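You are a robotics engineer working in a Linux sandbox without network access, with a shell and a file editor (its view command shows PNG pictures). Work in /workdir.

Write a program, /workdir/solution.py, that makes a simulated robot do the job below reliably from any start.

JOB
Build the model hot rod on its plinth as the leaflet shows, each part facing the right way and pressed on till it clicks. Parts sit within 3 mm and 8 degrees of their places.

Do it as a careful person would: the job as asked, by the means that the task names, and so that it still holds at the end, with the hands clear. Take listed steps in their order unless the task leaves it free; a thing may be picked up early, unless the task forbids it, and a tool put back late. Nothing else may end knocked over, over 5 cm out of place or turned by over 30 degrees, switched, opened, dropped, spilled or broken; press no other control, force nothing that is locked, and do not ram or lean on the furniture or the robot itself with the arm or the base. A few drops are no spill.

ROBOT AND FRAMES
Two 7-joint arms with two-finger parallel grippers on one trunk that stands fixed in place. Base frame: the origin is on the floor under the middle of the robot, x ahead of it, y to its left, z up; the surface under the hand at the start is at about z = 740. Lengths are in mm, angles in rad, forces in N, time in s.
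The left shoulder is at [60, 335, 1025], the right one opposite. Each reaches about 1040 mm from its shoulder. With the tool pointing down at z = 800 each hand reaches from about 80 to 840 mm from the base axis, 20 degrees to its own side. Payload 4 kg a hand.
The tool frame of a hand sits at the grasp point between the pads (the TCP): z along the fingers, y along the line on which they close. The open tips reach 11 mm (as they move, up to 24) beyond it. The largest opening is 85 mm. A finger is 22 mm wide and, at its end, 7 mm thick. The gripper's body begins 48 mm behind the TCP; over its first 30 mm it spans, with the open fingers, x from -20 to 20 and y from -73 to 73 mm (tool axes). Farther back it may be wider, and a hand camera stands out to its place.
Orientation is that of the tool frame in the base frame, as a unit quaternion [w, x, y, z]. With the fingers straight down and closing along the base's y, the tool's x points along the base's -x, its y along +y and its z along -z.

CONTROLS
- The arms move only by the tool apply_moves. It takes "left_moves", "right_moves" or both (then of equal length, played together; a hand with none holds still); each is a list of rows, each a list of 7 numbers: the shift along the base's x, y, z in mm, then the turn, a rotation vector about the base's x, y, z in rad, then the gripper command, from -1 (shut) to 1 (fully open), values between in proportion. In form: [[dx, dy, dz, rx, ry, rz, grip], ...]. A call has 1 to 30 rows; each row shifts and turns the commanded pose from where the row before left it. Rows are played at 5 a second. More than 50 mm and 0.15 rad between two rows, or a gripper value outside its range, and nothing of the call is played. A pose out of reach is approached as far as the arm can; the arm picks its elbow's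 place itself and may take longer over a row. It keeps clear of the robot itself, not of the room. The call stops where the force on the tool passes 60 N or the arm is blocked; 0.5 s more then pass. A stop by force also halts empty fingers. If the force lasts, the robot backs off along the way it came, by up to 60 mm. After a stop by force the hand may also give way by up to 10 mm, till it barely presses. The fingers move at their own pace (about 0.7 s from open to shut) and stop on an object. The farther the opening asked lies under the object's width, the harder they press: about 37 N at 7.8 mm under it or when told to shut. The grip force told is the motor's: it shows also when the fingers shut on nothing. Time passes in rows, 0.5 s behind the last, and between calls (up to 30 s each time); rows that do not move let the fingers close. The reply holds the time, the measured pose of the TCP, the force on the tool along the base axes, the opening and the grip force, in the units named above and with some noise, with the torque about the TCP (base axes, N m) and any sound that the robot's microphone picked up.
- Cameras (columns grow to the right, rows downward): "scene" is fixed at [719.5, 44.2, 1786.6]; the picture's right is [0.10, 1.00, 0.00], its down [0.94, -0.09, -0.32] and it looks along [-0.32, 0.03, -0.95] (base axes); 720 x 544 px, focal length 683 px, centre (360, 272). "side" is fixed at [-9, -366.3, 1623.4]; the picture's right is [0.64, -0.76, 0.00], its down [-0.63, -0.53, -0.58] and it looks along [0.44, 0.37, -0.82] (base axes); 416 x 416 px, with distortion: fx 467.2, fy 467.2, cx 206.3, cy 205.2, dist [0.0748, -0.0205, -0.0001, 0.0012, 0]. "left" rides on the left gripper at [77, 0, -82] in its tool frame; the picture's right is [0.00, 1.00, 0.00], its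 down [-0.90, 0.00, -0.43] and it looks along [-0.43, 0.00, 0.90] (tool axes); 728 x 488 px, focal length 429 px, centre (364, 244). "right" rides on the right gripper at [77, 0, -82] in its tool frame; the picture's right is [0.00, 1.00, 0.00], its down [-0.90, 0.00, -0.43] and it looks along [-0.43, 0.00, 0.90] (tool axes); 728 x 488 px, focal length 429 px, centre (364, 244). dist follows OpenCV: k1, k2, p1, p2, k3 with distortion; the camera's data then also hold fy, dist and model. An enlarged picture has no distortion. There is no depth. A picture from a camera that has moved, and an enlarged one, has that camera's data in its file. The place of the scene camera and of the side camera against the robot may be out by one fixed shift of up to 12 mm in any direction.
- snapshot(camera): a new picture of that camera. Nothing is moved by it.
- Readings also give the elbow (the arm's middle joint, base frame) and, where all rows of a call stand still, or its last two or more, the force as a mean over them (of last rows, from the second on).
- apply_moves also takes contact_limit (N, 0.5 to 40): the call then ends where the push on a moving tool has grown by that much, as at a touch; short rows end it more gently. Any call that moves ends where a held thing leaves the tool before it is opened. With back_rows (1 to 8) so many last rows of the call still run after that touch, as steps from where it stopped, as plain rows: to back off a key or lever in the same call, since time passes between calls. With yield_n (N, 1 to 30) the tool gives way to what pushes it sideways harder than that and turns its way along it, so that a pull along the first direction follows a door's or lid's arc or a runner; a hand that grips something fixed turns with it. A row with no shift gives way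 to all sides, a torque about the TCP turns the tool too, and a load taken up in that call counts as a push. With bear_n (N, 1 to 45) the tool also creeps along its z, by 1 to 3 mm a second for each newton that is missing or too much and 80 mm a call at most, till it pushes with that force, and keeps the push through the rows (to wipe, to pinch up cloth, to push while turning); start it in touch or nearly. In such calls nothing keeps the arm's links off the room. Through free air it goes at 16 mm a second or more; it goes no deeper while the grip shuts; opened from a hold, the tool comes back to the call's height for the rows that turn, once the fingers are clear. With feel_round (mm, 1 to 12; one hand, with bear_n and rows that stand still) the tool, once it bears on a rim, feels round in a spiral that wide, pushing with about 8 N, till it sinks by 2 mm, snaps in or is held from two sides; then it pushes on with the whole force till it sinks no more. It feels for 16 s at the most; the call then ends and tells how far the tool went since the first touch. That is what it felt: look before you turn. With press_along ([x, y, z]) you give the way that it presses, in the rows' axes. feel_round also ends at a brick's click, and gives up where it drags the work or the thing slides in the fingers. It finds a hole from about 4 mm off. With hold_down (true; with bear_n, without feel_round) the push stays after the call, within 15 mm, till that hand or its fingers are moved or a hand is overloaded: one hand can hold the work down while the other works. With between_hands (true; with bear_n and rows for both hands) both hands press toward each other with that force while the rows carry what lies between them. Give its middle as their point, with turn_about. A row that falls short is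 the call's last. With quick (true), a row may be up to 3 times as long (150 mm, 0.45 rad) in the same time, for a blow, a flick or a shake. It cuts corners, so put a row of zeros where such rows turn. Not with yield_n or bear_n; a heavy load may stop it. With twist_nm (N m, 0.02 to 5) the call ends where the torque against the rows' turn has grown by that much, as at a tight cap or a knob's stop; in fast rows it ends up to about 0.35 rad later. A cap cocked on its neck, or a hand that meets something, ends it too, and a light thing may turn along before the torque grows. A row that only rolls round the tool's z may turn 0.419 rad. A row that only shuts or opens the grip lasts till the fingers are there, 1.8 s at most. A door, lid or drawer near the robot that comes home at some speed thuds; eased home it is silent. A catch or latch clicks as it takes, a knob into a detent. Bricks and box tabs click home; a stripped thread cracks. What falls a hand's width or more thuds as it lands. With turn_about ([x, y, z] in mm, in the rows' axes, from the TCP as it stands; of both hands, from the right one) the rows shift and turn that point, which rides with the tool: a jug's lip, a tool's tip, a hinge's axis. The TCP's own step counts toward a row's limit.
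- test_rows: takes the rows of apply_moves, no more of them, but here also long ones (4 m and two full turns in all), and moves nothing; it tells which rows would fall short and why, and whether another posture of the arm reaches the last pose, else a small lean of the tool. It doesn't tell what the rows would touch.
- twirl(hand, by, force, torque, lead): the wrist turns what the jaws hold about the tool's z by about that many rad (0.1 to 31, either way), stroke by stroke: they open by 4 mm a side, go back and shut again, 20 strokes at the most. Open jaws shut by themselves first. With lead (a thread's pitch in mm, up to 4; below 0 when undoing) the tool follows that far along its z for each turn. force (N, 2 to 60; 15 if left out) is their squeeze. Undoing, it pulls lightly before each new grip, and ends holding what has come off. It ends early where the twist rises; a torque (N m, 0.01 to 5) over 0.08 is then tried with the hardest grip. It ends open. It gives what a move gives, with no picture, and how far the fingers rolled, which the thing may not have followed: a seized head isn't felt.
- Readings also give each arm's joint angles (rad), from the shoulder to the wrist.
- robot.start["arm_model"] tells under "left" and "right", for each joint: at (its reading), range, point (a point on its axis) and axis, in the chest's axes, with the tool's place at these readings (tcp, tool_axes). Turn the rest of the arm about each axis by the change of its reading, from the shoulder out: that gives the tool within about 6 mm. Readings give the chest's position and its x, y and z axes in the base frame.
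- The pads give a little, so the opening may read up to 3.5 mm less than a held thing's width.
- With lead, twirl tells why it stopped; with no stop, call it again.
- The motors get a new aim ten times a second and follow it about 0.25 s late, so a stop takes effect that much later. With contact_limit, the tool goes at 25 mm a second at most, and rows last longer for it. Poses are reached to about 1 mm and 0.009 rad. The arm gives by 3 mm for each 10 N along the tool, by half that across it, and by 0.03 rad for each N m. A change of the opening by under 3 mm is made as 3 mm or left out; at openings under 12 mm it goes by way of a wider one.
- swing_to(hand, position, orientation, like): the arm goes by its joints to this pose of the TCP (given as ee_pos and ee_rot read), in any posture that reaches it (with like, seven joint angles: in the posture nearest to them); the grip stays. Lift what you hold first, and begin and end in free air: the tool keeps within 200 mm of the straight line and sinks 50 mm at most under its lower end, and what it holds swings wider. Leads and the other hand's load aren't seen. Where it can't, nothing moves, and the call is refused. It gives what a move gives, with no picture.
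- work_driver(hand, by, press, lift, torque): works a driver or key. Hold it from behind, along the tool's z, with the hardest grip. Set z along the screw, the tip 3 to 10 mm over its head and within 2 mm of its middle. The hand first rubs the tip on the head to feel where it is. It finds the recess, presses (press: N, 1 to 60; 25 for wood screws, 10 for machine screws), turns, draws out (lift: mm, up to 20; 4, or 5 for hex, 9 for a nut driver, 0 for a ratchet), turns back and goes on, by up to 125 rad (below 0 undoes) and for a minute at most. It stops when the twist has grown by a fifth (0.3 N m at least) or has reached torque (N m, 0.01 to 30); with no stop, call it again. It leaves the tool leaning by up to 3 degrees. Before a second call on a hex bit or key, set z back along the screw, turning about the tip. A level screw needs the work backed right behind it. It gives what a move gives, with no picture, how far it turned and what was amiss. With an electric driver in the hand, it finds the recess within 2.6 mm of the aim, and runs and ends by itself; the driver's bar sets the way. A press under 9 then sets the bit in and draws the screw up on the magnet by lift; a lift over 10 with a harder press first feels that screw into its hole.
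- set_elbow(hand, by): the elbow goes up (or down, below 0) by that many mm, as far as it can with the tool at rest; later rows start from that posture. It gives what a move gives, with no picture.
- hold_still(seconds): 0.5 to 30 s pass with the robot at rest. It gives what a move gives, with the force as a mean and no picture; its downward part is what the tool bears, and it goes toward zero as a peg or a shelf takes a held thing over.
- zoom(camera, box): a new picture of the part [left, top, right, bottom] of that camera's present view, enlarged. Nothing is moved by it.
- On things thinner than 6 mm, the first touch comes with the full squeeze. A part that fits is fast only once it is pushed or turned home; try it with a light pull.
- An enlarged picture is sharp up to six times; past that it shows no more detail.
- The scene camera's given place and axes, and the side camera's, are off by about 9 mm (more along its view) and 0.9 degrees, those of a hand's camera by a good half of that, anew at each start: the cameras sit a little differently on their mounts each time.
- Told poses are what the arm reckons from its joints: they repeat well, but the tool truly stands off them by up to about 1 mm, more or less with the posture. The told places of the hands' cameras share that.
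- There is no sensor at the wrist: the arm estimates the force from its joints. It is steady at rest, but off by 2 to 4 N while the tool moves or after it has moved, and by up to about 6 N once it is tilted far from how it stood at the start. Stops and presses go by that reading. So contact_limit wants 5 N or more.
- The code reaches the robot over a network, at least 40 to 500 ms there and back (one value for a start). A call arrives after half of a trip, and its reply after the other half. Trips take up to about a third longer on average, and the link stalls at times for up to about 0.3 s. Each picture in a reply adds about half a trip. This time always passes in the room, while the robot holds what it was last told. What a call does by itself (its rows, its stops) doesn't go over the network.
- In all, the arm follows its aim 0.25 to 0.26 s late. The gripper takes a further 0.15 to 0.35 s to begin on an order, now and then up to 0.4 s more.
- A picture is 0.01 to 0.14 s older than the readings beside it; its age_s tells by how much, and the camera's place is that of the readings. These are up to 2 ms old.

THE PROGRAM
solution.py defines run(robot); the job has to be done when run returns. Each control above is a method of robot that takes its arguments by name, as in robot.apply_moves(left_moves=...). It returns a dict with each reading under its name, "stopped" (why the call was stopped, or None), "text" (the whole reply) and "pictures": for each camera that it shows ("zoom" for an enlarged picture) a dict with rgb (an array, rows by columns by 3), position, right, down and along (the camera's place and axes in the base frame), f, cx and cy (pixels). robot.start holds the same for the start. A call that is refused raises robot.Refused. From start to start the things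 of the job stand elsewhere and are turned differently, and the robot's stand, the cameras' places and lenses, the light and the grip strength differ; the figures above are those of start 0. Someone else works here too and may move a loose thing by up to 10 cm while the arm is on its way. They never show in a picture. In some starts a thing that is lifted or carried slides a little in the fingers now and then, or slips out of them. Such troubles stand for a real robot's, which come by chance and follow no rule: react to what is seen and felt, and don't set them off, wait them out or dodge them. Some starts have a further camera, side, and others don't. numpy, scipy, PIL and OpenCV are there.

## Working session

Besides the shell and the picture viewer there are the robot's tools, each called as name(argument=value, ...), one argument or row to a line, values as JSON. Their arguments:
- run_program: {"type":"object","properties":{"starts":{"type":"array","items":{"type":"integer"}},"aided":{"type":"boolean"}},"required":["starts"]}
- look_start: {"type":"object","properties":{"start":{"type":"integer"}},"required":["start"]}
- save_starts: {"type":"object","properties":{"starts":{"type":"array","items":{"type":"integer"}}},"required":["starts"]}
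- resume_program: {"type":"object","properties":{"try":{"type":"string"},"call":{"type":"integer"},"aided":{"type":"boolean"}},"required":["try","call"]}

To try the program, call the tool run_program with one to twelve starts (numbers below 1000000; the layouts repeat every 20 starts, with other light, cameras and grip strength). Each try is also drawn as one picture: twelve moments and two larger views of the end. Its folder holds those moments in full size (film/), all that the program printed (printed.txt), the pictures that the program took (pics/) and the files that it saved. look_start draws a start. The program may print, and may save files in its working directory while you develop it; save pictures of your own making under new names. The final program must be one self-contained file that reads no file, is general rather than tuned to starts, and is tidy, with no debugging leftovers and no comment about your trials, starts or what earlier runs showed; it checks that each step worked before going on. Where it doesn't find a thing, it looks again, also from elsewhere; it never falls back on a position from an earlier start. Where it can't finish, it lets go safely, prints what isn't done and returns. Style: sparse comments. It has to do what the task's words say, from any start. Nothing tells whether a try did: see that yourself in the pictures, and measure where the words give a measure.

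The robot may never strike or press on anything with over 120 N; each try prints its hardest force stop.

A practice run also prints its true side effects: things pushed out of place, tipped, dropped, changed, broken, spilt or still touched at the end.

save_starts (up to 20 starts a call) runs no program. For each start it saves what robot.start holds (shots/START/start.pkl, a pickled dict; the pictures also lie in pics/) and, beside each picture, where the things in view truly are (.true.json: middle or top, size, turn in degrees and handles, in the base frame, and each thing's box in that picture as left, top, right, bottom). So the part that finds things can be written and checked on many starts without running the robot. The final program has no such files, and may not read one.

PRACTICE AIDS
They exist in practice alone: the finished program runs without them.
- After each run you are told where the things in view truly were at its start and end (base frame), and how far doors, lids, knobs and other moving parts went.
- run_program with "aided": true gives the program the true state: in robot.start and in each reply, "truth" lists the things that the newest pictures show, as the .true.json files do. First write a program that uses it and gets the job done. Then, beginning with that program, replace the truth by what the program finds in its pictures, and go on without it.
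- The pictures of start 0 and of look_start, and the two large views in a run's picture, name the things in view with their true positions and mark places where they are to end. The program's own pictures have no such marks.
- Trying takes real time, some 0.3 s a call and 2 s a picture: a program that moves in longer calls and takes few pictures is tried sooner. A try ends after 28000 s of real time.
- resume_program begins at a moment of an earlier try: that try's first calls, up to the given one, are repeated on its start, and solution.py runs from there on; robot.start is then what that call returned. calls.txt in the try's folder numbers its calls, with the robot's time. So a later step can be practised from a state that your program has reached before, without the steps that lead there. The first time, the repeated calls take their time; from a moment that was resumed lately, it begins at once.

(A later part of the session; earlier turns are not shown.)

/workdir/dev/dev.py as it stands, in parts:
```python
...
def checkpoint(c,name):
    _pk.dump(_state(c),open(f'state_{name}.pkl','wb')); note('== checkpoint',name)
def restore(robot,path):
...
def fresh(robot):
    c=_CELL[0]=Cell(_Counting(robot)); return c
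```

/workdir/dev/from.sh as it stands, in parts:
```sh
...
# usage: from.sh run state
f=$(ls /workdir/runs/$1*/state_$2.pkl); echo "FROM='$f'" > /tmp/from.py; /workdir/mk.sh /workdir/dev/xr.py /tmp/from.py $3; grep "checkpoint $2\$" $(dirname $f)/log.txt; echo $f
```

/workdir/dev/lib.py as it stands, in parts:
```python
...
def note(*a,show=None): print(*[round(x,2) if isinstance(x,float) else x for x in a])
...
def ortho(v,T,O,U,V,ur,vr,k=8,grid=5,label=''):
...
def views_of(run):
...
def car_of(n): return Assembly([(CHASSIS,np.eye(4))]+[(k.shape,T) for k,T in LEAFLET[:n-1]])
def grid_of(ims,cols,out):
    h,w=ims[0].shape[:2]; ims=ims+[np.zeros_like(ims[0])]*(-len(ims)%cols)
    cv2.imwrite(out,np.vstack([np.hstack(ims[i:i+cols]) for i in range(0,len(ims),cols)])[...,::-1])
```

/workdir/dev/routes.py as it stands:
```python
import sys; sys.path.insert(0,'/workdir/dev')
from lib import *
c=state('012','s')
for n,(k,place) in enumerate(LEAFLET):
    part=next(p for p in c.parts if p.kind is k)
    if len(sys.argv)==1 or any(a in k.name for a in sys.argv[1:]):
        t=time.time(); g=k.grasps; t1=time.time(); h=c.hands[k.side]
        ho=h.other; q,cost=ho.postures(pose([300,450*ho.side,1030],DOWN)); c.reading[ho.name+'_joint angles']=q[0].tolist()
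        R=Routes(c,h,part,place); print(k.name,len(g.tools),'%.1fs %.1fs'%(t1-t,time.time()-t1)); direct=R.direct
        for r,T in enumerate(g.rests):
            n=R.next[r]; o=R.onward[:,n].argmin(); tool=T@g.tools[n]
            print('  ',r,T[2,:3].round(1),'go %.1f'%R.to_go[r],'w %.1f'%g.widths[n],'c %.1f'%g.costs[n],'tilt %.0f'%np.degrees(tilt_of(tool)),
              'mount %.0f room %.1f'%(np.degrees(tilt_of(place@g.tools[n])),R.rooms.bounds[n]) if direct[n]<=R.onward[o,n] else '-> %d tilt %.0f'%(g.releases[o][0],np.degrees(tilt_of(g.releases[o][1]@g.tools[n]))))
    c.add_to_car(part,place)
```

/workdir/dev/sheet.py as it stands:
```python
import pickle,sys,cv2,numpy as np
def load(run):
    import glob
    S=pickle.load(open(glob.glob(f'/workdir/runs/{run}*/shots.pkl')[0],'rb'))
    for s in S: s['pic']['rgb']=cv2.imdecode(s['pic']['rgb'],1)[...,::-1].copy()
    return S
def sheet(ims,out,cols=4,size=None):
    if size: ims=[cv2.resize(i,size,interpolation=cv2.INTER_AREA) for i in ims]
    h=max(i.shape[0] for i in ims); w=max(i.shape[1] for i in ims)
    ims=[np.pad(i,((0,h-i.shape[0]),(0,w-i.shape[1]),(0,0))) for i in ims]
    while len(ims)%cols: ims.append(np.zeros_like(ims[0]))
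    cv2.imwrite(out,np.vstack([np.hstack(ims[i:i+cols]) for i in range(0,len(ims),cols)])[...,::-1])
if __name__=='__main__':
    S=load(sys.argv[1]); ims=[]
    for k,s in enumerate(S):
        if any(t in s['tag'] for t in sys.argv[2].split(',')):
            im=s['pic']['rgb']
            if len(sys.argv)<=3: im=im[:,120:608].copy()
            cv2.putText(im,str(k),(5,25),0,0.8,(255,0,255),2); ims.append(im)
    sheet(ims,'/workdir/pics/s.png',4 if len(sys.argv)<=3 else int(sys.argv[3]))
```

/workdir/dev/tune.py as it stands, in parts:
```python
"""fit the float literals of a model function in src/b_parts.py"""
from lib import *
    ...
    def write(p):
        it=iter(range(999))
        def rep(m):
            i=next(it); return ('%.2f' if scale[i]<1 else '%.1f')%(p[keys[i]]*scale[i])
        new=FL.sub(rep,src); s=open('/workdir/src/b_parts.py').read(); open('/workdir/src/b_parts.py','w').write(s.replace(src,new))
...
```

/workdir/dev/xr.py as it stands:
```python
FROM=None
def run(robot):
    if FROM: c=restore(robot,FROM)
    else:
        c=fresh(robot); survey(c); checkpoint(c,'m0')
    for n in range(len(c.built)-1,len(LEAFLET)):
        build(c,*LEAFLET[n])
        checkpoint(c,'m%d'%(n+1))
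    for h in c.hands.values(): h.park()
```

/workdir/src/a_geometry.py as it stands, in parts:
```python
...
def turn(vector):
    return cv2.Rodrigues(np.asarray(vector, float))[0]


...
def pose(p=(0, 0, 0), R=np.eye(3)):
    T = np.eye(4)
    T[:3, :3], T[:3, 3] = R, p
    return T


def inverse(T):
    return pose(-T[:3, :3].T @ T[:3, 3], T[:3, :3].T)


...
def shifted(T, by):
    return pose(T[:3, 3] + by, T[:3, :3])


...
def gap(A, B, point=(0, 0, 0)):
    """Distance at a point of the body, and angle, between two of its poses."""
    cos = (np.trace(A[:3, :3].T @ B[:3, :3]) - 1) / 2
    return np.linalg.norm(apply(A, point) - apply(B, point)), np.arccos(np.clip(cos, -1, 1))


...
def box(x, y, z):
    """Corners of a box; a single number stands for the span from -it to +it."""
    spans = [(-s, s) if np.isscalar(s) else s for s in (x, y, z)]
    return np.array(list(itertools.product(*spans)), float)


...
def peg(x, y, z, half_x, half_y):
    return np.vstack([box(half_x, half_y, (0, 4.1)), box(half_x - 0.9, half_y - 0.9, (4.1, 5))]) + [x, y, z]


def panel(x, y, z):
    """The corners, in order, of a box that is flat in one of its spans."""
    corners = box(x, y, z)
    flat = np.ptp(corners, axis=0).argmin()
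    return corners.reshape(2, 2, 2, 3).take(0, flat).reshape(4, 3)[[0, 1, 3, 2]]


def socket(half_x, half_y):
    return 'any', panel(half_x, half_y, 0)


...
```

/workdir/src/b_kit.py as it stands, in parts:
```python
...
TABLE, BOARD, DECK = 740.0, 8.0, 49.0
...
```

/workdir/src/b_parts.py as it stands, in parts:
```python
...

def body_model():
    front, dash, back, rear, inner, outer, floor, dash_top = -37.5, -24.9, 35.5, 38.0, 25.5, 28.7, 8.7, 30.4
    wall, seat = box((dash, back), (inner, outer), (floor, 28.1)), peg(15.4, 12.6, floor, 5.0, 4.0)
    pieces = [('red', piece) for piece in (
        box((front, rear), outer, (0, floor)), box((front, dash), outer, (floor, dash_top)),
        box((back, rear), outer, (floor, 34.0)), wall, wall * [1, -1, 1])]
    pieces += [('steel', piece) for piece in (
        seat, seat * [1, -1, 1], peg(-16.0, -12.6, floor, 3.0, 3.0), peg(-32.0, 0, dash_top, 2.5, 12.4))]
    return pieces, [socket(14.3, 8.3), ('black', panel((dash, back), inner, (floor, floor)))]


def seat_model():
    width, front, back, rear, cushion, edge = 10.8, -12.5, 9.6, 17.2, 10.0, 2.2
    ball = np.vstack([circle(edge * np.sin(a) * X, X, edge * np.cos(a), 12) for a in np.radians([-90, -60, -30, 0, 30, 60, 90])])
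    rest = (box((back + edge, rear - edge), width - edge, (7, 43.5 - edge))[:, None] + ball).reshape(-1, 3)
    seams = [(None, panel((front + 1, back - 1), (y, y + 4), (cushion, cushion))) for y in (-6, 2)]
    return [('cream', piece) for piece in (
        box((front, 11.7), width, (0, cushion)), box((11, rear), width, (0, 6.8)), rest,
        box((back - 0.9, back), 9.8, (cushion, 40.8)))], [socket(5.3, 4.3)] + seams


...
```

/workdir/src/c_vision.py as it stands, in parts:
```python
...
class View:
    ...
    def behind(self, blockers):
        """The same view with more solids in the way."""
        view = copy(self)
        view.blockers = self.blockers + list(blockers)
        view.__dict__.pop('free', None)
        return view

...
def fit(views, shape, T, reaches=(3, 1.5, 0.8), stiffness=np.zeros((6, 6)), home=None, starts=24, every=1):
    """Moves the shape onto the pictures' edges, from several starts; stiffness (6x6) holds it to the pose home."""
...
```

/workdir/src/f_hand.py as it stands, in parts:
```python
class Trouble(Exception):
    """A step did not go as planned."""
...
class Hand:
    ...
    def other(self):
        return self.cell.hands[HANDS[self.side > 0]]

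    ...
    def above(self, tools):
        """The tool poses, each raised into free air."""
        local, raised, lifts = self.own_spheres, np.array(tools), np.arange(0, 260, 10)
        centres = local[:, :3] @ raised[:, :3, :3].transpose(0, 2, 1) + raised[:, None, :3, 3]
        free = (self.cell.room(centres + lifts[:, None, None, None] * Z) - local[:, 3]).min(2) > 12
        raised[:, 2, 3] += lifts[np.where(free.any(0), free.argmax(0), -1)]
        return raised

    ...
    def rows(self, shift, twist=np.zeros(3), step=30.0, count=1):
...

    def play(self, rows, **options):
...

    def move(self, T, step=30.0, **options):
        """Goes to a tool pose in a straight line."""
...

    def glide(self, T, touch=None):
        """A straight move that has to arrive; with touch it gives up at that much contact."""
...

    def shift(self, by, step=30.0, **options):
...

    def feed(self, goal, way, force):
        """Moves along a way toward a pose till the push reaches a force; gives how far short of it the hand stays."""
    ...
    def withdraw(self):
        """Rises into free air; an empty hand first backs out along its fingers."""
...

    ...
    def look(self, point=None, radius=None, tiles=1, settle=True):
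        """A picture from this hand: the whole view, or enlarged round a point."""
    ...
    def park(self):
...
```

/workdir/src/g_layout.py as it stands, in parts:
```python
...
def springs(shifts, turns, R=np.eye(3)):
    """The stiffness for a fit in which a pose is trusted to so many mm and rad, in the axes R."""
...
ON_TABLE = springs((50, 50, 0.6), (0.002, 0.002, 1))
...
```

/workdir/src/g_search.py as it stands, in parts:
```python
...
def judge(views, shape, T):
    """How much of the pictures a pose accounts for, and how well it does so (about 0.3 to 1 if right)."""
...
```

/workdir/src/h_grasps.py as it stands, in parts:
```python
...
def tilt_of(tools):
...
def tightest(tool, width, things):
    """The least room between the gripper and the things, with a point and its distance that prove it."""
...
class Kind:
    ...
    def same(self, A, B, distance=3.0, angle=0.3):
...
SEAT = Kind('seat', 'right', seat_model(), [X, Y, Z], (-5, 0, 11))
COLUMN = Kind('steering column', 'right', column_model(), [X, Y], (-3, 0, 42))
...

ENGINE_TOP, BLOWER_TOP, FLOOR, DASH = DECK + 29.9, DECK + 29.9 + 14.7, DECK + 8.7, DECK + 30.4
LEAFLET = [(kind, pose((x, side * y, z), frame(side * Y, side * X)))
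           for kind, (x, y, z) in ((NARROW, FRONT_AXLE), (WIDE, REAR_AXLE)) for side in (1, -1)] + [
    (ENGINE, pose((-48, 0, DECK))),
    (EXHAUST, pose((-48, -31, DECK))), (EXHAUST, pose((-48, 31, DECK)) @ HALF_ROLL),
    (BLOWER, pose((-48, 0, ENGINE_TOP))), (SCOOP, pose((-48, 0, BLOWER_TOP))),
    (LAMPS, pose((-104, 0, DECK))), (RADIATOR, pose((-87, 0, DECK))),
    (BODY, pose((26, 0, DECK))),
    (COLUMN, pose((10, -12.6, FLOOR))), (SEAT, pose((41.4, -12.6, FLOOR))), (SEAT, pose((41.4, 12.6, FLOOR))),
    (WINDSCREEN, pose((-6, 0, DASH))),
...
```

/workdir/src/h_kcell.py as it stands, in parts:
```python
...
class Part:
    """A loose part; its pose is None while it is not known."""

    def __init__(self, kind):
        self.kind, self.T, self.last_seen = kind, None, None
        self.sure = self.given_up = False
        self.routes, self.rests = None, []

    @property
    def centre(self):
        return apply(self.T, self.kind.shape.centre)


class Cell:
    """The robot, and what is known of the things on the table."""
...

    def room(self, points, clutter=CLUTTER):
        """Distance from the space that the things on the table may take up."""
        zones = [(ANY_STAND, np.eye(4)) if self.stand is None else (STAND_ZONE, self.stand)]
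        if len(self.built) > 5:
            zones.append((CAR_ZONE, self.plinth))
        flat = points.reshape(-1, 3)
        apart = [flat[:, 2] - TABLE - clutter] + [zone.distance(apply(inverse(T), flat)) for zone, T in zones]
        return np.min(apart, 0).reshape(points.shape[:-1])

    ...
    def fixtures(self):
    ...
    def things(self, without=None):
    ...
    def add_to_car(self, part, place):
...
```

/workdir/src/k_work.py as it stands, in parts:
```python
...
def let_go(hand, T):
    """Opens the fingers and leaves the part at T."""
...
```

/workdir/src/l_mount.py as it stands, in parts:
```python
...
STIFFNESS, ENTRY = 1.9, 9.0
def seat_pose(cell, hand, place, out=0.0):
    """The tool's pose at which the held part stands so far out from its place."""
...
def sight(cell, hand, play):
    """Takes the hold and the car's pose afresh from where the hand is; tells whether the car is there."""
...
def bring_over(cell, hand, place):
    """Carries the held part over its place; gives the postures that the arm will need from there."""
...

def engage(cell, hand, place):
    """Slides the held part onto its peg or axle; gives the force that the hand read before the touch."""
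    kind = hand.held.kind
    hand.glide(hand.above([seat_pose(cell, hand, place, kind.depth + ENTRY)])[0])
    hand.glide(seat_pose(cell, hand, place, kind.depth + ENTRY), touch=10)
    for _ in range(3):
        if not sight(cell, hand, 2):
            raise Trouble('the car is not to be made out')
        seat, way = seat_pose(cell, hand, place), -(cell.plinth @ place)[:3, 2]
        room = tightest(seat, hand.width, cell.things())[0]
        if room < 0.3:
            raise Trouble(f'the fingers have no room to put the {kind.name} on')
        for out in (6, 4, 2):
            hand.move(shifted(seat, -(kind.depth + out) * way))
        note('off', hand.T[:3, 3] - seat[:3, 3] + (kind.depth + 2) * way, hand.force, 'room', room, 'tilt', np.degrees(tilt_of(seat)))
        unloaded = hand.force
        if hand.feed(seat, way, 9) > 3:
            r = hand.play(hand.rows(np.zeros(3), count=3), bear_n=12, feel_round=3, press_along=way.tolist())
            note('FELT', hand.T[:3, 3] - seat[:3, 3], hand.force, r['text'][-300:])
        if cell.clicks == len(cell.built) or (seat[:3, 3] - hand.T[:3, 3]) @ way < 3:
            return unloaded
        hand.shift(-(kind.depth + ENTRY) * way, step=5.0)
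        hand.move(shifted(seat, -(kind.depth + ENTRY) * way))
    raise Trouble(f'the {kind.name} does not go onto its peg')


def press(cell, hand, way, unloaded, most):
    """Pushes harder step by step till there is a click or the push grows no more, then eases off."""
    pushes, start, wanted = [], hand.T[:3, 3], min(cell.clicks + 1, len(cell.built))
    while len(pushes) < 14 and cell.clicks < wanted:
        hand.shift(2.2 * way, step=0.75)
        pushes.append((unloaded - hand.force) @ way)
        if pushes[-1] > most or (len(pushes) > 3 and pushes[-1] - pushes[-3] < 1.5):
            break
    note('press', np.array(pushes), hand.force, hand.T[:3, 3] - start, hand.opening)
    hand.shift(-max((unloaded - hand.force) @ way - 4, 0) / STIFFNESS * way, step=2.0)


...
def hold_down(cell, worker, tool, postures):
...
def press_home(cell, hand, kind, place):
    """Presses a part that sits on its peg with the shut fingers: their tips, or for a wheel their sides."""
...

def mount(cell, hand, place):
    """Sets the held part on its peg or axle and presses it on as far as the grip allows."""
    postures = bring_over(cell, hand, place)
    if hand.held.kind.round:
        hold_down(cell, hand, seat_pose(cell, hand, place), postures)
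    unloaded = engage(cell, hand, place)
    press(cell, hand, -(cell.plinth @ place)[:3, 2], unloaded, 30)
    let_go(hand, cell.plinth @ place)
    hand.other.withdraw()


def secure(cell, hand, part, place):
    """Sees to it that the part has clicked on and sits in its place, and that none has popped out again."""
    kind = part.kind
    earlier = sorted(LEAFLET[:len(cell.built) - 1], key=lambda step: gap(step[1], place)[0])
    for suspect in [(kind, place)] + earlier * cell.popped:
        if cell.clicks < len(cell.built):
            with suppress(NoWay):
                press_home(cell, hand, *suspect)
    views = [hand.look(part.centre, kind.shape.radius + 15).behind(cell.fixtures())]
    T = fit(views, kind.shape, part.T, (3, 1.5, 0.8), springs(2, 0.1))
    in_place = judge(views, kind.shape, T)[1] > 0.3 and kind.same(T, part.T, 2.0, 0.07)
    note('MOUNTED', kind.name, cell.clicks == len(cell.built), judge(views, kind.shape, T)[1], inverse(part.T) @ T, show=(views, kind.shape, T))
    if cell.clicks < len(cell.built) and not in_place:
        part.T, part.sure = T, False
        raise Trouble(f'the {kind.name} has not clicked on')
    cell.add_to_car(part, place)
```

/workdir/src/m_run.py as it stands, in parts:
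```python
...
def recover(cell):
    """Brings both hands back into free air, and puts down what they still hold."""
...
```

View /workdir/pics/w1.png

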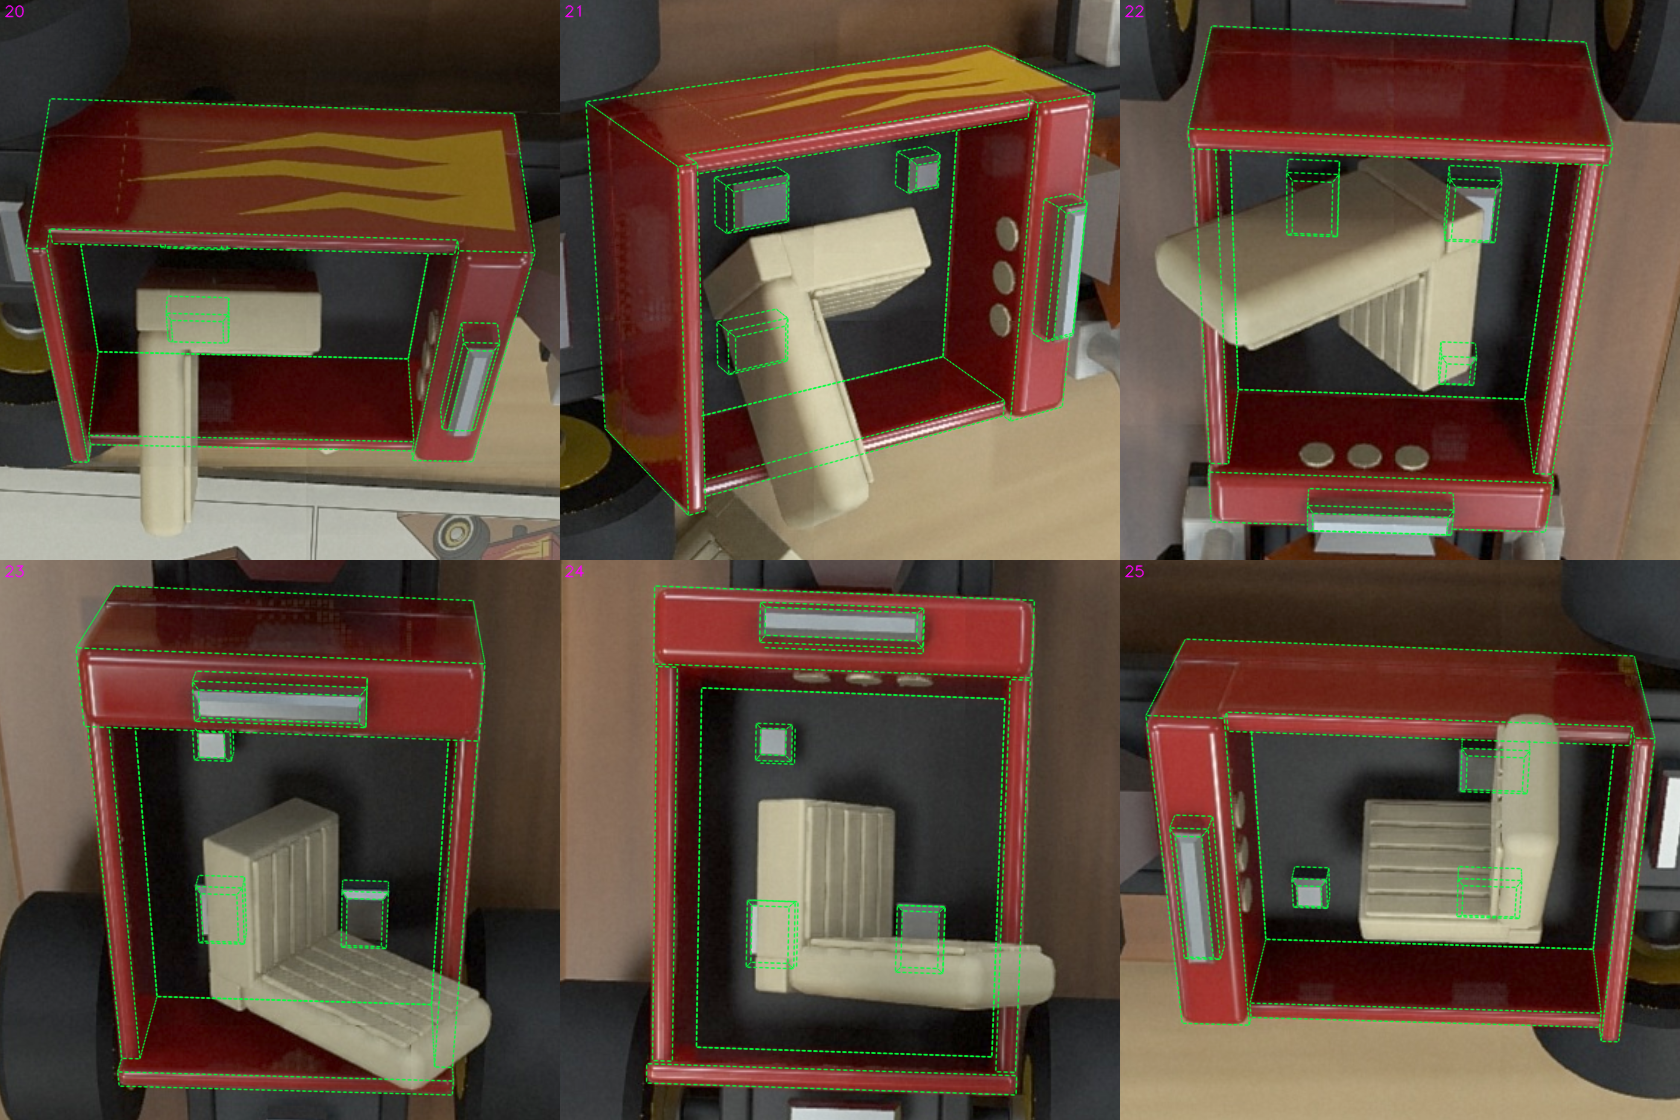

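```bash
cd /workdir && cat > /tmp/b2.py <<'E'
import sys; sys.path.insert(0,'/workdir/dev')
from lib import *
get,R,F=views_of('021'); V=[get(k) for k in range(20,27)]
P=pose((518,67,740),turn(np.radians(-92)*Z)); car=car_of(12)
P=fit(V,car,P,(5,3,1.5,0.8),ON_TABLE); ims=[]
for k in (21,22,24):
    v=get(k); T=fit([v],car,P,(2,1,0.6),springs(1.5,0.003))
    ims.append(ortho(v,T,(0,0,62.4),X,Y,(2,52),(-20,20),k=11,grid=2,label=str(k)))
g2,R2,F2=views_of('020')
for tag,ks,name,T,line in F2:
    if name=='car' and ks[-1] in (54,65,75):
        v=g2(ks[-1]); T=fit([v],car,T,(2,1,0.6),springs(1.5,0.003)); ims.append(ortho(v,T,(0,0,62.4),X,Y,(2,52),(-20,20),k=11,grid=2,label=str(ks[-1])))
grid_of(ims,3,'/workdir/pics/w1.png')
E
python3 /tmp/b2.py
```

```text
(no output)
```

View /workdir/pics/w1.png

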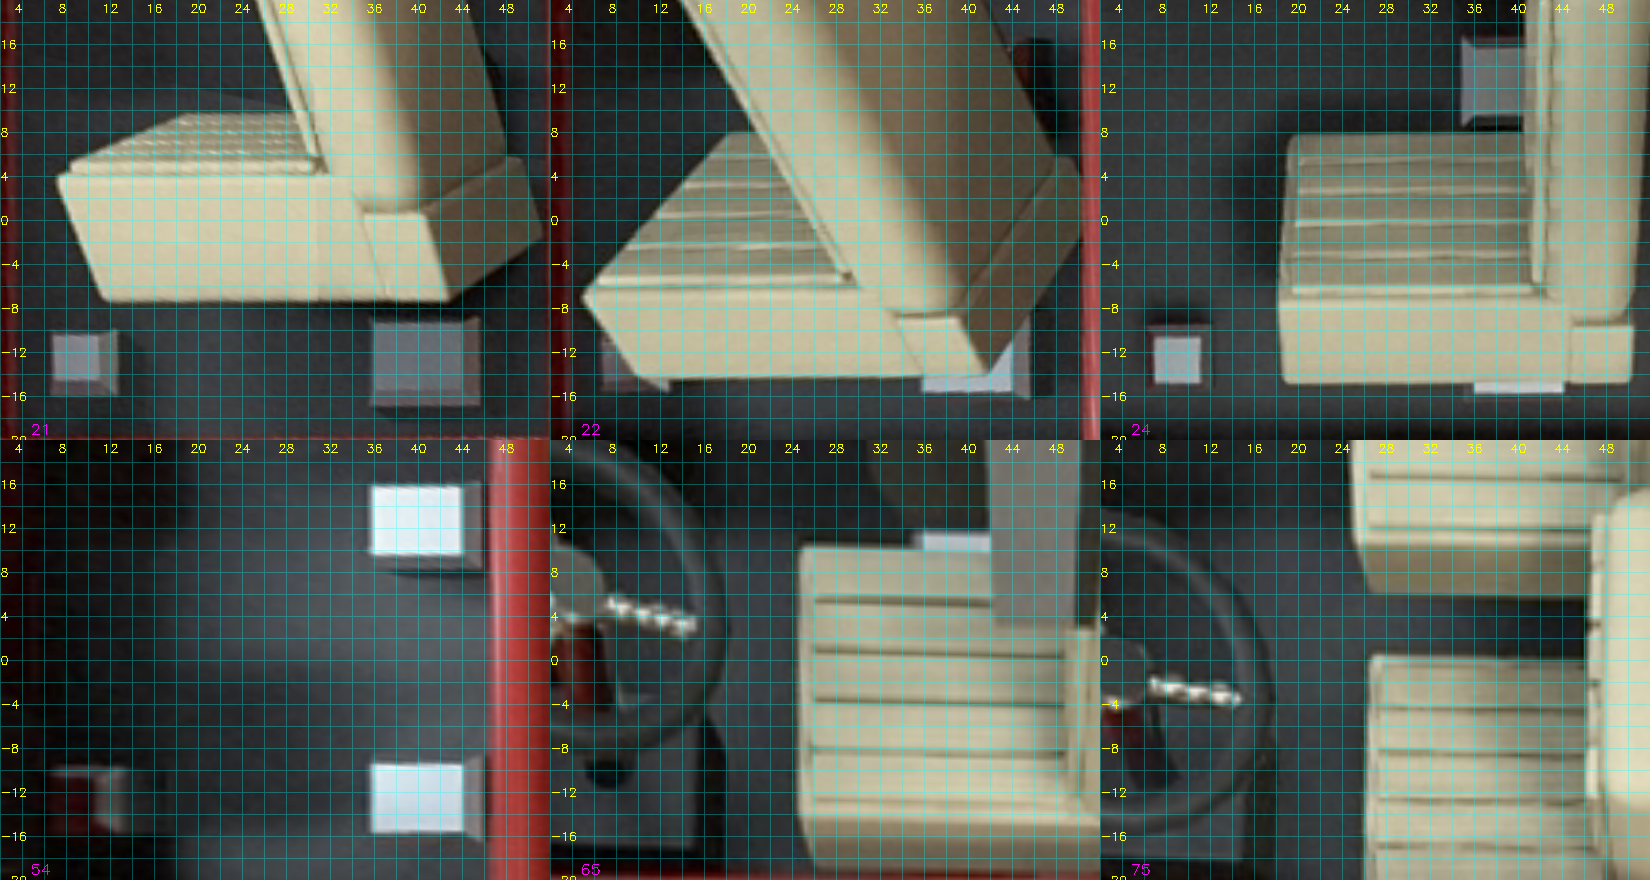

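```bash
cd /workdir && python3 - <<'E'
def sub(p,a,b):
    s=open(p).read(); assert a in s,(p,a); open(p,'w').write(s.replace(a,b))
p='src/b_parts.py'; s=open(p).read()
a=s.index('def body_model'); b=s.index('def seat_model')
s=s[:a]+'''def body_model():
    front, dash, back, rear, inner, outer, floor, dash_top = -37.6, -26.0, 35.0, 38.0, 25.6, 28.6, 8.5, 30.4
    wall, seat = box((dash, back), (inner, outer), (floor, 28.2)), peg(14, 25 / 2, floor, 5, 4)
    pieces = [('red', piece) for piece in (
        box((front, rear), outer, (0, floor)), box((front, dash), outer, (floor, dash_top)),
        box((back, rear), outer, (floor, 32.2)), wall, wall * [1, -1, 1])]
    pieces += [('steel', piece) for piece in (
        seat, seat * [1, -1, 1], peg(-17, -25 / 2, floor, 3, 3), peg(-32, 0, dash_top, 2, 12))]
    return pieces, [socket(14.3, 8.3), ('black', panel((dash, back), inner, (floor, floor)))]


'''+s[b:]
open(p,'w').write(s)
sub('src/h_grasps.py',"DECK + 29.9, DECK + 29.9 + 14.7, DECK + 8.7, DECK + 30.4","DECK + 30, DECK + 44.7, DECK + 8.5, DECK + 30.4")
sub('src/h_grasps.py',"(COLUMN, pose((10, -12.6, FLOOR))), (SEAT, pose((41.4, -12.6, FLOOR))), (SEAT, pose((41.4, 12.6, FLOOR)))","(COLUMN, pose((9, -12.5, FLOOR))), (SEAT, pose((40, -12.5, FLOOR))), (SEAT, pose((40, 12.5, FLOOR)))")
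sub('src/h_kcell.py','''    def room(self''','''    @property
    def has_clicked(self):
        """Whether the part in hand and all before it have clicked on."""
        return self.clicks >= len(self.built)

    def room(self''')
p='src/l_mount.py'; s=open(p).read()
a=s.index('def engage'); b=s.index('def press(')
s=s[:a]+'''def is_on_peg(cell, hand, place):
    """Whether the held part has clicked on, or is seen to be well down its peg or axle."""
    if cell.has_clicked:
        return True
    seen = sight(cell, hand, 5)
    off = inverse(cell.plinth @ place) @ hand.T @ hand.hold
    note('on peg?', off[:3, 3], np.degrees(np.arccos(off[2, 2])))
    return seen and np.hypot(*off[:2, 3]) < 2.2 and off[2, 3] < 4 and off[2, 2] > np.cos(0.17)


def engage(cell, hand, place):
    """Slides the held part onto its peg or axle and presses it as far as the grip allows; tells whether it is on."""
    kind = hand.held.kind
    if not sight(cell, hand, 2):
        raise Trouble('the car is not to be made out')
    seat, way = seat_pose(cell, hand, place), -(cell.plinth @ place)[:3, 2]
    if tightest(seat, hand.width, cell.things())[0] < 0.3:
        raise Trouble(f'the fingers have no room to put the {kind.name} on')
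    for out in (6, 4, 2):
        hand.move(shifted(seat, -(kind.depth + out) * way))
    note('off', hand.T[:3, 3] - seat[:3, 3] + (kind.depth + 2) * way, hand.force, 'tilt', np.degrees(tilt_of(seat)))
    unloaded = hand.force
    if hand.feed(seat, way, 9) > 3:
        hand.play(hand.rows(np.zeros(3), count=3), bear_n=12, feel_round=3, press_along=way.tolist())
        note('FELT', kind.name, hand.T[:3, 3] - seat[:3, 3], hand.force)
        if not is_on_peg(cell, hand, place):
            return False
    press(cell, hand, way, unloaded, 30)
    return is_on_peg(cell, hand, place)


'''+s[b:]
a=s.index('def mount(')
s=s[:a]+'''def mount(cell, hand, place):
    kind = hand.held.kind
    postures, entry = bring_over(cell, hand, place), kind.depth + ENTRY
    if kind.round:
        hold_down(cell, hand, seat_pose(cell, hand, place), postures)
    hand.glide(hand.above([seat_pose(cell, hand, place, entry)])[0])
    for _ in range(3):
        hand.glide(seat_pose(cell, hand, place, entry), touch=10)
        if engage(cell, hand, place):
            let_go(hand, cell.plinth @ place)
            hand.other.withdraw()
            return
        hand.shift(entry * (cell.plinth @ place)[:3, 2], step=5.0)
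    raise Trouble(f'the {kind.name} does not go onto its peg')


def secure(cell, hand, part, place):
    """Sees to it that the part has clicked on and sits in its place, and that none has popped out again."""
    kind = part.kind
    earlier = sorted(LEAFLET[:len(cell.built) - 1], key=lambda step: gap(step[1], place)[0])
    for suspect in [(kind, place)] + earlier * cell.popped:
        if not cell.has_clicked:
            with suppress(NoWay):
                press_home(cell, hand, *suspect)
    views = [hand.look(part.centre, kind.shape.radius + 15).behind(cell.fixtures())]
    T = fit(views, kind.shape, part.T, (3, 1.5, 0.8), springs(2, 0.1))
    in_place = judge(views, kind.shape, T)[1] > 0.3 and kind.same(T, part.T, 2.0, 0.07)
    note('MOUNTED', kind.name, cell.has_clicked, judge(views, kind.shape, T)[1], inverse(part.T) @ T, show=(views, kind.shape, T))
    if not (cell.has_clicked or in_place):
        part.T = None
        raise Trouble(f'the {kind.name} has not clicked on')
    cell.add_to_car(part, place)
'''
open(p,'w').write(s)
sub('src/l_mount.py',"pushes, start, wanted = [], hand.T[:3, 3], min(","pushes, wanted = [], min(")
sub('src/l_mount.py',"hand.force, hand.T[:3, 3] - start, hand.opening)","hand.force, hand.opening)")
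open('src/m_run.py','a').write('''

def leave(cell):
    """Lets go of what is still held, and takes both hands out of the way."""
    with suppress(Trouble, cell.robot.Refused):
        recover(cell)
    for hand in cell.hands.values():
        with suppress(Trouble, cell.robot.Refused):
            if hand.held:
                hand.shift((TABLE - hand.T[2, 3]) * Z, step=5.0, contact_limit=6)
                let_go(hand, hand.T @ hand.hold)
            hand.park()


def run(robot):
    cell = Cell(robot)
    try:
        survey(cell)
        for kind, place in LEAFLET:
            build(cell, kind, place)
        print('The hot rod is built.')
    except (Trouble, robot.Refused) as trouble:
        print(f'Not done, because {trouble}. Still to go on:', ', '.join(part.kind.name for part in cell.parts))
    leave(cell)
''')
open('dev/xr.py','w').write('''
FROM=None
_run,_survey,_build,_Cell=run,survey,build,Cell
def survey(c):
    if not FROM: _survey(c); checkpoint(c,'m0'); print('unseen',[p.kind.name for p in c.parts if p.T is None])
def build(c,kind,place):
    n=next(i for i,s in enumerate(LEAFLET) if s[1] is place)
    if n>=len(c.built)-1: _build(c,kind,place); checkpoint(c,'m%d'%(n+1))
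def run(robot):
    global Cell
    c=restore(robot,FROM) if FROM else fresh(robot)
    Cell=lambda r:c
    _run(robot)
''')
E
./mk.sh dev/xr.py && python3 dev/routes.py seat tank windscreen 2>&1 | tail -20 | cut -c1-200
```

```text
   0 [-0. -1. -0.] go 12.0 w 8.5 c 4.0 tilt 68 mount 22 room 3.9
   1 [-0.  1.  0.] go 12.5 w 8.5 c 4.0 tilt 68 mount 23 room 3.8
   2 [ 0.8 -0.  -0.6] go 15.6 w 21.6 c 2.1 tilt 65 -> 4 tilt 45
   3 [-1. -0. -0.] go 14.6 w 21.6 c 3.5 tilt 30 -> 4 tilt 60
   4 [0. 0. 1.] go 4.3 w 8.5 c 2.7 tilt 0 mount 0 room 5.6
seat 87048 0.0s 0.4s
   0 [-0. -1. -0.] go 13.0 w 8.5 c 2.2 tilt 52 -> 4 tilt 38
   1 [-0.  1.  0.] go 12.9 w 8.5 c 4.0 tilt 68 mount 23 room 3.9
   2 [ 0.8 -0.  -0.6] go 15.8 w 21.6 c 2.1 tilt 65 -> 4 tilt 45
   3 [-1. -0. -0.] go 14.8 w 21.6 c 3.5 tilt 30 -> 4 tilt 60
   4 [0. 0. 1.] go 4.5 w 8.5 c 2.8 tilt 0 mount 0 room 5.6
windscreen 63584 3.5s 0.5s
   0 [-1.   0.  -0.2] go 18.1 w 51.3 c 5.5 tilt 62 -> 2 tilt 38
   1 [ 1.  -0.  -0.2] go 18.1 w 51.3 c 5.5 tilt 62 -> 2 tilt 38
   2 [0. 0. 1.] go 4.1 w 51.3 c 1.6 tilt 0 mount 0 room 4.3
tank 32202 2.7s 0.6s
   0 [-1.   0.   0.1] go 13.1 w 42.4 c 2.5 tilt 53 -> 2 tilt 30
   1 [1.  0.  0.1] go 9.0 w 42.4 c 3.3 tilt 68 mount 15 room 3.0
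   2 [-0.  0.  1.] go 4.0 w 23.9 c 1.9 tilt 0 mount 0 room 3.5
   3 [ 0. -0. -1.] go 19.4 w 42.4 c 2.8 tilt 30 -> 1 tilt 67
```

run_program(
  starts=[1,2,3,4],
)

```text
start 1: the program crashed; ended at 1229 s after 651 calls; force stops 0; side effects: rod scoop is still touched; picture: runs/023_start1/film.png
truly, at the start (base frame, mm): chassis plinth middle [399.0, 83.0, 767.0], turned -157.0 degrees; narrow wheel middle [239.0, 382.0, 768.0], turned -91.0 degrees; narrow wheel middle [237.0, 292.0, 768.0], turned -91.0 degrees; wide wheel middle [256.0, -124.0, 773.0], turned -93.0 degrees; wide wheel middle [251.0, -214.0, 773.0], turned -93.0 degrees; engine block middle [329.0, 305.0, 766.0], turned 63.0 degrees; ribbed blower middle [381.0, 392.0, 758.0], turned -70.0 degrees; air scoop middle [355.0, 446.0, 757.0], turned -90.0 degrees; radiator middle [429.0, 235.0, 753.0], turned -90.0 degrees; headlamp bar middle [479.0, 306.0, 754.0], turned -85.0 degrees; exhaust stack middle [302.0, 421.0, 747.0], turned 99.0 degrees; exhaust stack middle [493.0, 415.0, 765.0], turned -90.0 degrees; car body middle [326.0, -117.0, 766.0], turned -89.0 degrees; bucket seat middle [501.0, -382.0, 755.0], turned 99.0 degrees; bucket seat middle [308.0, -348.0, 751.0], turned 54.0 degrees; steering column middle [438.0, -302.0, 758.0], turned -52.0 degrees
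truly, at the end (base frame, mm): chassis plinth middle [400.0, 78.0, 767.0], turned -155.0 degrees; narrow wheel middle [462.0, 154.0, 777.0], turned -155.0 degrees; narrow wheel middle [498.0, 77.0, 777.0], turned -155.0 degrees; wide wheel middle [313.0, 85.0, 782.0], turned -155.0 degrees; wide wheel middle [350.0, 5.0, 782.0], turned -155.0 degrees; engine block middle [441.0, 97.0, 806.0], turned -155.0 degrees; ribbed blower middle [448.0, 100.0, 828.0], turned -154.0 degrees; air scoop middle [444.0, 99.0, 842.0], turned -154.0 degrees; radiator middle [429.0, 235.0, 753.0], turned -90.0 degrees; headlamp bar middle [479.0, 306.0, 754.0], turned -84.0 degrees; exhaust stack middle [429.0, 129.0, 805.0], turned 25.0 degrees; exhaust stack middle [458.0, 68.0, 805.0], turned -154.0 degrees; car body middle [326.0, -117.0, 766.0], turned -89.0 degrees; bucket seat middle [501.0, -382.0, 755.0], turned 99.0 degrees; bucket seat middle [308.0, -348.0, 751.0], turned 54.0 degrees; steering column middle [438.0, -302.0, 758.0], turned -52.0 degrees
unseen []
Traceback (most recent call last):
  File "solution.py", line 2462, in run
    _run(robot)
    ~~~~^^^^^^^
  File "solution.py", line 2390, in run
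    build(cell, kind, place)
    ~~~~~^^^^^^^^^^^^^^^^^^^
  File "solution.py", line 2457, in build
    if n>=len(c.built)-1: _build(c,kind,place); checkpoint(c,'m%d'%(n+1))
                          ~~~~~~^^^^^^^^^^^^^^
  File "solution.py", line 2363, in build
    if advance(cell, kind, place):
       ~~~~~~~^^^^^^^^^^^^^^^^^^^
  File "solution.py", line 2330, in advance
    mount(cell, hand, place)
    ~~~~~^^^^^^^^^^^^^^^^^^^
  File "solution.py", line 2272, in mount
    if engage(cell, hand, place):
       ~~~~~~^^^^^^^^^^^^^^^^^^^
  File "solution.py", line 2208, in engage
    press(cell, hand, way, unloaded, 30)
    ~~~~~^^^^^^^^^^^^^^^^^^^^^^^^^^^^^^^
  File "solution.py", line 2220, in press
    note('press', np.array(pushes), hand.force, hand.opening)
    ~~~~^^^^^^^^^^^^^^^^^^^^^^^^^^^^^^^^^^^^^^^^^^^^^^^^^^^^^
  File "solution.py", line 2406, in note
    c=_CELL[0]; line=' '.join(map(_fmt,a))
                     ~~~~~~~~^^^^^^^^^^^^^
  File "solution.py", line 2401, in _fmt
    if isinstance(x,np.ndarray): return str(x.round(2) if abs(x).max()<3 else x.round(1))
                                                          ~~~~~~~~~~^^
ValueError: zero-size array to reduction operation maximum which has no identity

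start 2: the program ran to its end; ended at 1119 s after 603 calls; force stops 0; side effects: none; picture: runs/023_start2/film.png
truly, at the start (base frame, mm): chassis plinth middle [482.0, 151.0, 767.0], turned -5.0 degrees; narrow wheel middle [348.0, 463.0, 768.0], turned -88.0 degrees; narrow wheel middle [351.0, 373.0, 768.0], turned -88.0 degrees; wide wheel middle [339.0, -29.0, 773.0], turned -86.0 degrees; wide wheel middle [344.0, -119.0, 773.0], turned -86.0 degrees; engine block middle [544.0, 386.0, 766.0], turned -138.0 degrees; ribbed blower middle [629.0, 399.0, 758.0], turned -58.0 degrees; air scoop middle [555.0, 577.0, 757.0], turned 77.0 degrees; radiator middle [412.0, 444.0, 751.0], turned -180.0 degrees; headlamp bar middle [432.0, 327.0, 752.0], turned -90.0 degrees; exhaust stack middle [403.0, 503.0, 747.0], turned -94.0 degrees; exhaust stack middle [509.0, 524.0, 755.0], turned -81.0 degrees; car body middle [477.0, -68.0, 766.0], turned 85.0 degrees; bucket seat middle [521.0, -274.0, 755.0], turned 102.0 degrees; bucket seat middle [535.0, -164.0, 759.0], turned -81.0 degrees; steering column middle [452.0, -204.0, 758.0], turned -70.0 degrees
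truly, at the end (base frame, mm): chassis plinth middle [490.0, 171.0, 767.0], turned -14.0 degrees; narrow wheel middle [394.0, 149.0, 777.0], turned -13.0 degrees; narrow wheel middle [414.0, 232.0, 777.0], turned -14.0 degrees; wide wheel middle [339.0, -29.0, 773.0], turned -86.0 degrees; wide wheel middle [344.0, -119.0, 773.0], turned -86.0 degrees; engine block middle [544.0, 386.0, 766.0], turned -138.0 degrees; ribbed blower middle [629.0, 399.0, 758.0], turned -58.0 degrees; air scoop middle [555.0, 577.0, 757.0], turned 77.0 degrees; radiator middle [412.0, 444.0, 751.0], turned -180.0 degrees; headlamp bar middle [432.0, 327.0, 752.0], turned -90.0 degrees; exhaust stack middle [403.0, 503.0, 747.0], turned -94.0 degrees; exhaust stack middle [509.0, 524.0, 755.0], turned -81.0 degrees; car body middle [477.0, -68.0, 766.0], turned 85.0 degrees; bucket seat middle [521.0, -274.0, 755.0], turned 102.0 degrees; bucket seat middle [535.0, -164.0, 759.0], turned -81.0 degrees; steering column middle [452.0, -204.0, 758.0], turned -70.0 degrees
unseen []
Not done, because the narrow wheel could not be put on. Still to go on: narrow wheel, wide wheel, wide wheel, engine block, exhaust, exhaust, blower, air scoop, headlamp bar, radiator, body, steering column, seat, seat, windscreen, tank, roll bar

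start 3: the program crashed; ended at 889 s after 553 calls; force stops 0; side effects: rod pipes far is still touched; picture: runs/023_start3/film.png
truly, at the start (base frame, mm): chassis plinth middle [599.0, -43.0, 767.0], turned -88.0 degrees; narrow wheel middle [446.0, 280.0, 768.0], turned -88.0 degrees; narrow wheel middle [449.0, 190.0, 768.0], turned -88.0 degrees; wide wheel middle [460.0, -202.0, 773.0], turned -95.0 degrees; wide wheel middle [451.0, -292.0, 773.0], turned -95.0 degrees; engine block middle [598.0, 165.0, 766.0], turned -172.0 degrees; ribbed blower middle [514.0, 282.0, 754.0], turned -89.0 degrees; air scoop middle [524.0, 351.0, 757.0], turned 162.0 degrees; radiator middle [660.0, 250.0, 754.0], turned 59.0 degrees; headlamp bar middle [736.0, 160.0, 750.0], turned -15.0 degrees; exhaust stack middle [610.0, 319.0, 755.0], turned -144.0 degrees; exhaust stack middle [693.0, 315.0, 765.0], turned -90.0 degrees; car body middle [580.0, -255.0, 766.0], turned -90.0 degrees; bucket seat middle [630.0, -434.0, 759.0], turned -77.0 degrees; bucket seat middle [526.0, -370.0, 756.0], turned 64.0 degrees; steering column middle [519.0, -434.0, 755.0], turned -165.0 degrees
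truly, at the end (base frame, mm): chassis plinth middle [602.0, -34.0, 767.0], turned -86.0 degrees; narrow wheel middle [554.0, 51.0, 777.0], turned -86.0 degrees; narrow wheel middle [638.0, 56.0, 777.0], turned -86.0 degrees; wide wheel middle [563.0, -113.0, 782.0], turned -86.0 degrees; wide wheel middle [651.0, -107.0, 782.0], turned -86.0 degrees; engine block middle [599.0, 10.0, 806.0], turned -86.0 degrees; ribbed blower middle [514.0, 282.0, 754.0], turned -89.0 degrees; air scoop middle [524.0, 351.0, 757.0], turned 162.0 degrees; radiator middle [660.0, 250.0, 754.0], turned 59.0 degrees; headlamp bar middle [736.0, 160.0, 750.0], turned -15.0 degrees; exhaust stack middle [565.0, 11.0, 805.0], turned 94.0 degrees; exhaust stack middle [633.0, 16.0, 805.0], turned -86.0 degrees; car body middle [580.0, -255.0, 766.0], turned -90.0 degrees; bucket seat middle [630.0, -434.0, 759.0], turned -77.0 degrees; bucket seat middle [526.0, -370.0, 756.0], turned 64.0 degrees; steering column middle [519.0, -434.0, 755.0], turned -165.0 degrees
unseen []
Traceback (most recent call last):
  File "solution.py", line 2462, in run
    _run(robot)
    ~~~~^^^^^^^
  File "solution.py", line 2390, in run
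    build(cell, kind, place)
    ~~~~~^^^^^^^^^^^^^^^^^^^
  File "solution.py", line 2457, in build
    if n>=len(c.built)-1: _build(c,kind,place); checkpoint(c,'m%d'%(n+1))
                          ~~~~~~^^^^^^^^^^^^^^
  File "solution.py", line 2363, in build
    if advance(cell, kind, place):
       ~~~~~~~^^^^^^^^^^^^^^^^^^^
  File "solution.py", line 2330, in advance
    mount(cell, hand, place)
    ~~~~~^^^^^^^^^^^^^^^^^^^
  File "solution.py", line 2272, in mount
    if engage(cell, hand, place):
       ~~~~~~^^^^^^^^^^^^^^^^^^^
  File "solution.py", line 2208, in engage
    press(cell, hand, way, unloaded, 30)
    ~~~~~^^^^^^^^^^^^^^^^^^^^^^^^^^^^^^^
  File "solution.py", line 2220, in press
    note('press', np.array(pushes), hand.force, hand.opening)
    ~~~~^^^^^^^^^^^^^^^^^^^^^^^^^^^^^^^^^^^^^^^^^^^^^^^^^^^^^
  File "solution.py", line 2406, in note
    c=_CELL[0]; line=' '.join(map(_fmt,a))
                     ~~~~~~~~^^^^^^^^^^^^^
  File "solution.py", line 2401, in _fmt
    if isinstance(x,np.ndarray): return str(x.round(2) if abs(x).max()<3 else x.round(1))
                                                          ~~~~~~~~~~^^
ValueError: zero-size array to reduction operation maximum which has no identity

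start 4: the program crashed; ended at 2998 s after 1671 calls; force stops 0; side effects: rod seat far is still touched; picture: runs/023_start4/film.png
truly, at the start (base frame, mm): chassis plinth middle [403.0, 23.0, 767.0], turned 92.0 degrees; narrow wheel middle [247.0, 286.0, 768.0], turned -90.0 degrees; narrow wheel middle [248.0, 196.0, 768.0], turned -90.0 degrees; wide wheel middle [263.0, -156.0, 773.0], turned -91.0 degrees; wide wheel middle [261.0, -246.0, 773.0], turned -91.0 degrees; engine block middle [328.0, 335.0, 766.0], turned 51.0 degrees; ribbed blower middle [449.0, 222.0, 758.0], turned -87.0 degrees; air scoop middle [474.0, 421.0, 757.0], turned -34.0 degrees; radiator middle [520.0, 191.0, 754.0], turned -47.0 degrees; headlamp bar middle [521.0, 290.0, 754.0], turned 141.0 degrees; exhaust stack middle [447.0, 352.0, 755.0], turned 163.0 degrees; exhaust stack middle [493.0, 365.0, 765.0], turned -90.0 degrees; car body middle [356.0, -239.0, 766.0], turned -4.0 degrees; bucket seat middle [439.0, -366.0, 759.0], turned -130.0 degrees; bucket seat middle [434.0, -326.0, 759.0], turned 12.0 degrees; steering column middle [519.0, -333.0, 755.0], turned 3.0 degrees
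truly, at the end (base frame, mm): chassis plinth middle [400.0, 73.0, 767.0], turned 90.0 degrees; narrow wheel middle [442.0, -15.0, 777.0], turned 90.0 degrees; narrow wheel middle [358.0, -15.0, 777.0], turned 90.0 degrees; wide wheel middle [443.0, 149.0, 782.0], turned 90.0 degrees; wide wheel middle [355.0, 149.0, 782.0], turned 90.0 degrees; engine block middle [400.0, 28.0, 806.0], turned 90.0 degrees; ribbed blower middle [400.0, 20.0, 828.0], turned 90.0 degrees; air scoop middle [400.0, 24.0, 842.0], turned 90.0 degrees; radiator middle [400.0, -14.0, 811.0], turned 90.0 degrees; headlamp bar middle [400.0, -31.0, 800.0], turned 90.0 degrees; exhaust stack middle [434.0, 25.0, 805.0], turned -90.0 degrees; exhaust stack middle [366.0, 25.0, 805.0], turned 90.0 degrees; car body middle [399.0, 99.0, 807.0], turned 90.0 degrees; bucket seat middle [412.0, 115.0, 819.0], turned 91.0 degrees; bucket seat middle [387.0, 115.0, 819.0], turned 91.0 degrees; steering column middle [412.0, 87.0, 819.0], turned 91.0 degrees
unseen []
Traceback (most recent call last):
  File "solution.py", line 2462, in run
    _run(robot)
    ~~~~^^^^^^^
  File "solution.py", line 2390, in run
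    build(cell, kind, place)
    ~~~~~^^^^^^^^^^^^^^^^^^^
  File "solution.py", line 2457, in build
    if n>=len(c.built)-1: _build(c,kind,place); checkpoint(c,'m%d'%(n+1))
                          ~~~~~~^^^^^^^^^^^^^^
  File "solution.py", line 2363, in build
    if advance(cell, kind, place):
       ~~~~~~~^^^^^^^^^^^^^^^^^^^
  File "solution.py", line 2330, in advance
    mount(cell, hand, place)
    ~~~~~^^^^^^^^^^^^^^^^^^^
  File "solution.py", line 2272, in mount
    if engage(cell, hand, place):
       ~~~~~~^^^^^^^^^^^^^^^^^^^
  File "solution.py", line 2208, in engage
    press(cell, hand, way, unloaded, 30)
    ~~~~~^^^^^^^^^^^^^^^^^^^^^^^^^^^^^^^
  File "solution.py", line 2220, in press
    note('press', np.array(pushes), hand.force, hand.opening)
    ~~~~^^^^^^^^^^^^^^^^^^^^^^^^^^^^^^^^^^^^^^^^^^^^^^^^^^^^^
  File "solution.py", line 2406, in note
    c=_CELL[0]; line=' '.join(map(_fmt,a))
                     ~~~~~~~~^^^^^^^^^^^^^
  File "solution.py", line 2401, in _fmt
    if isinstance(x,np.ndarray): return str(x.round(2) if abs(x).max()<3 else x.round(1))
                                                          ~~~~~~~~~~^^
ValueError: zero-size array to reduction operation maximum which has no identity
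```

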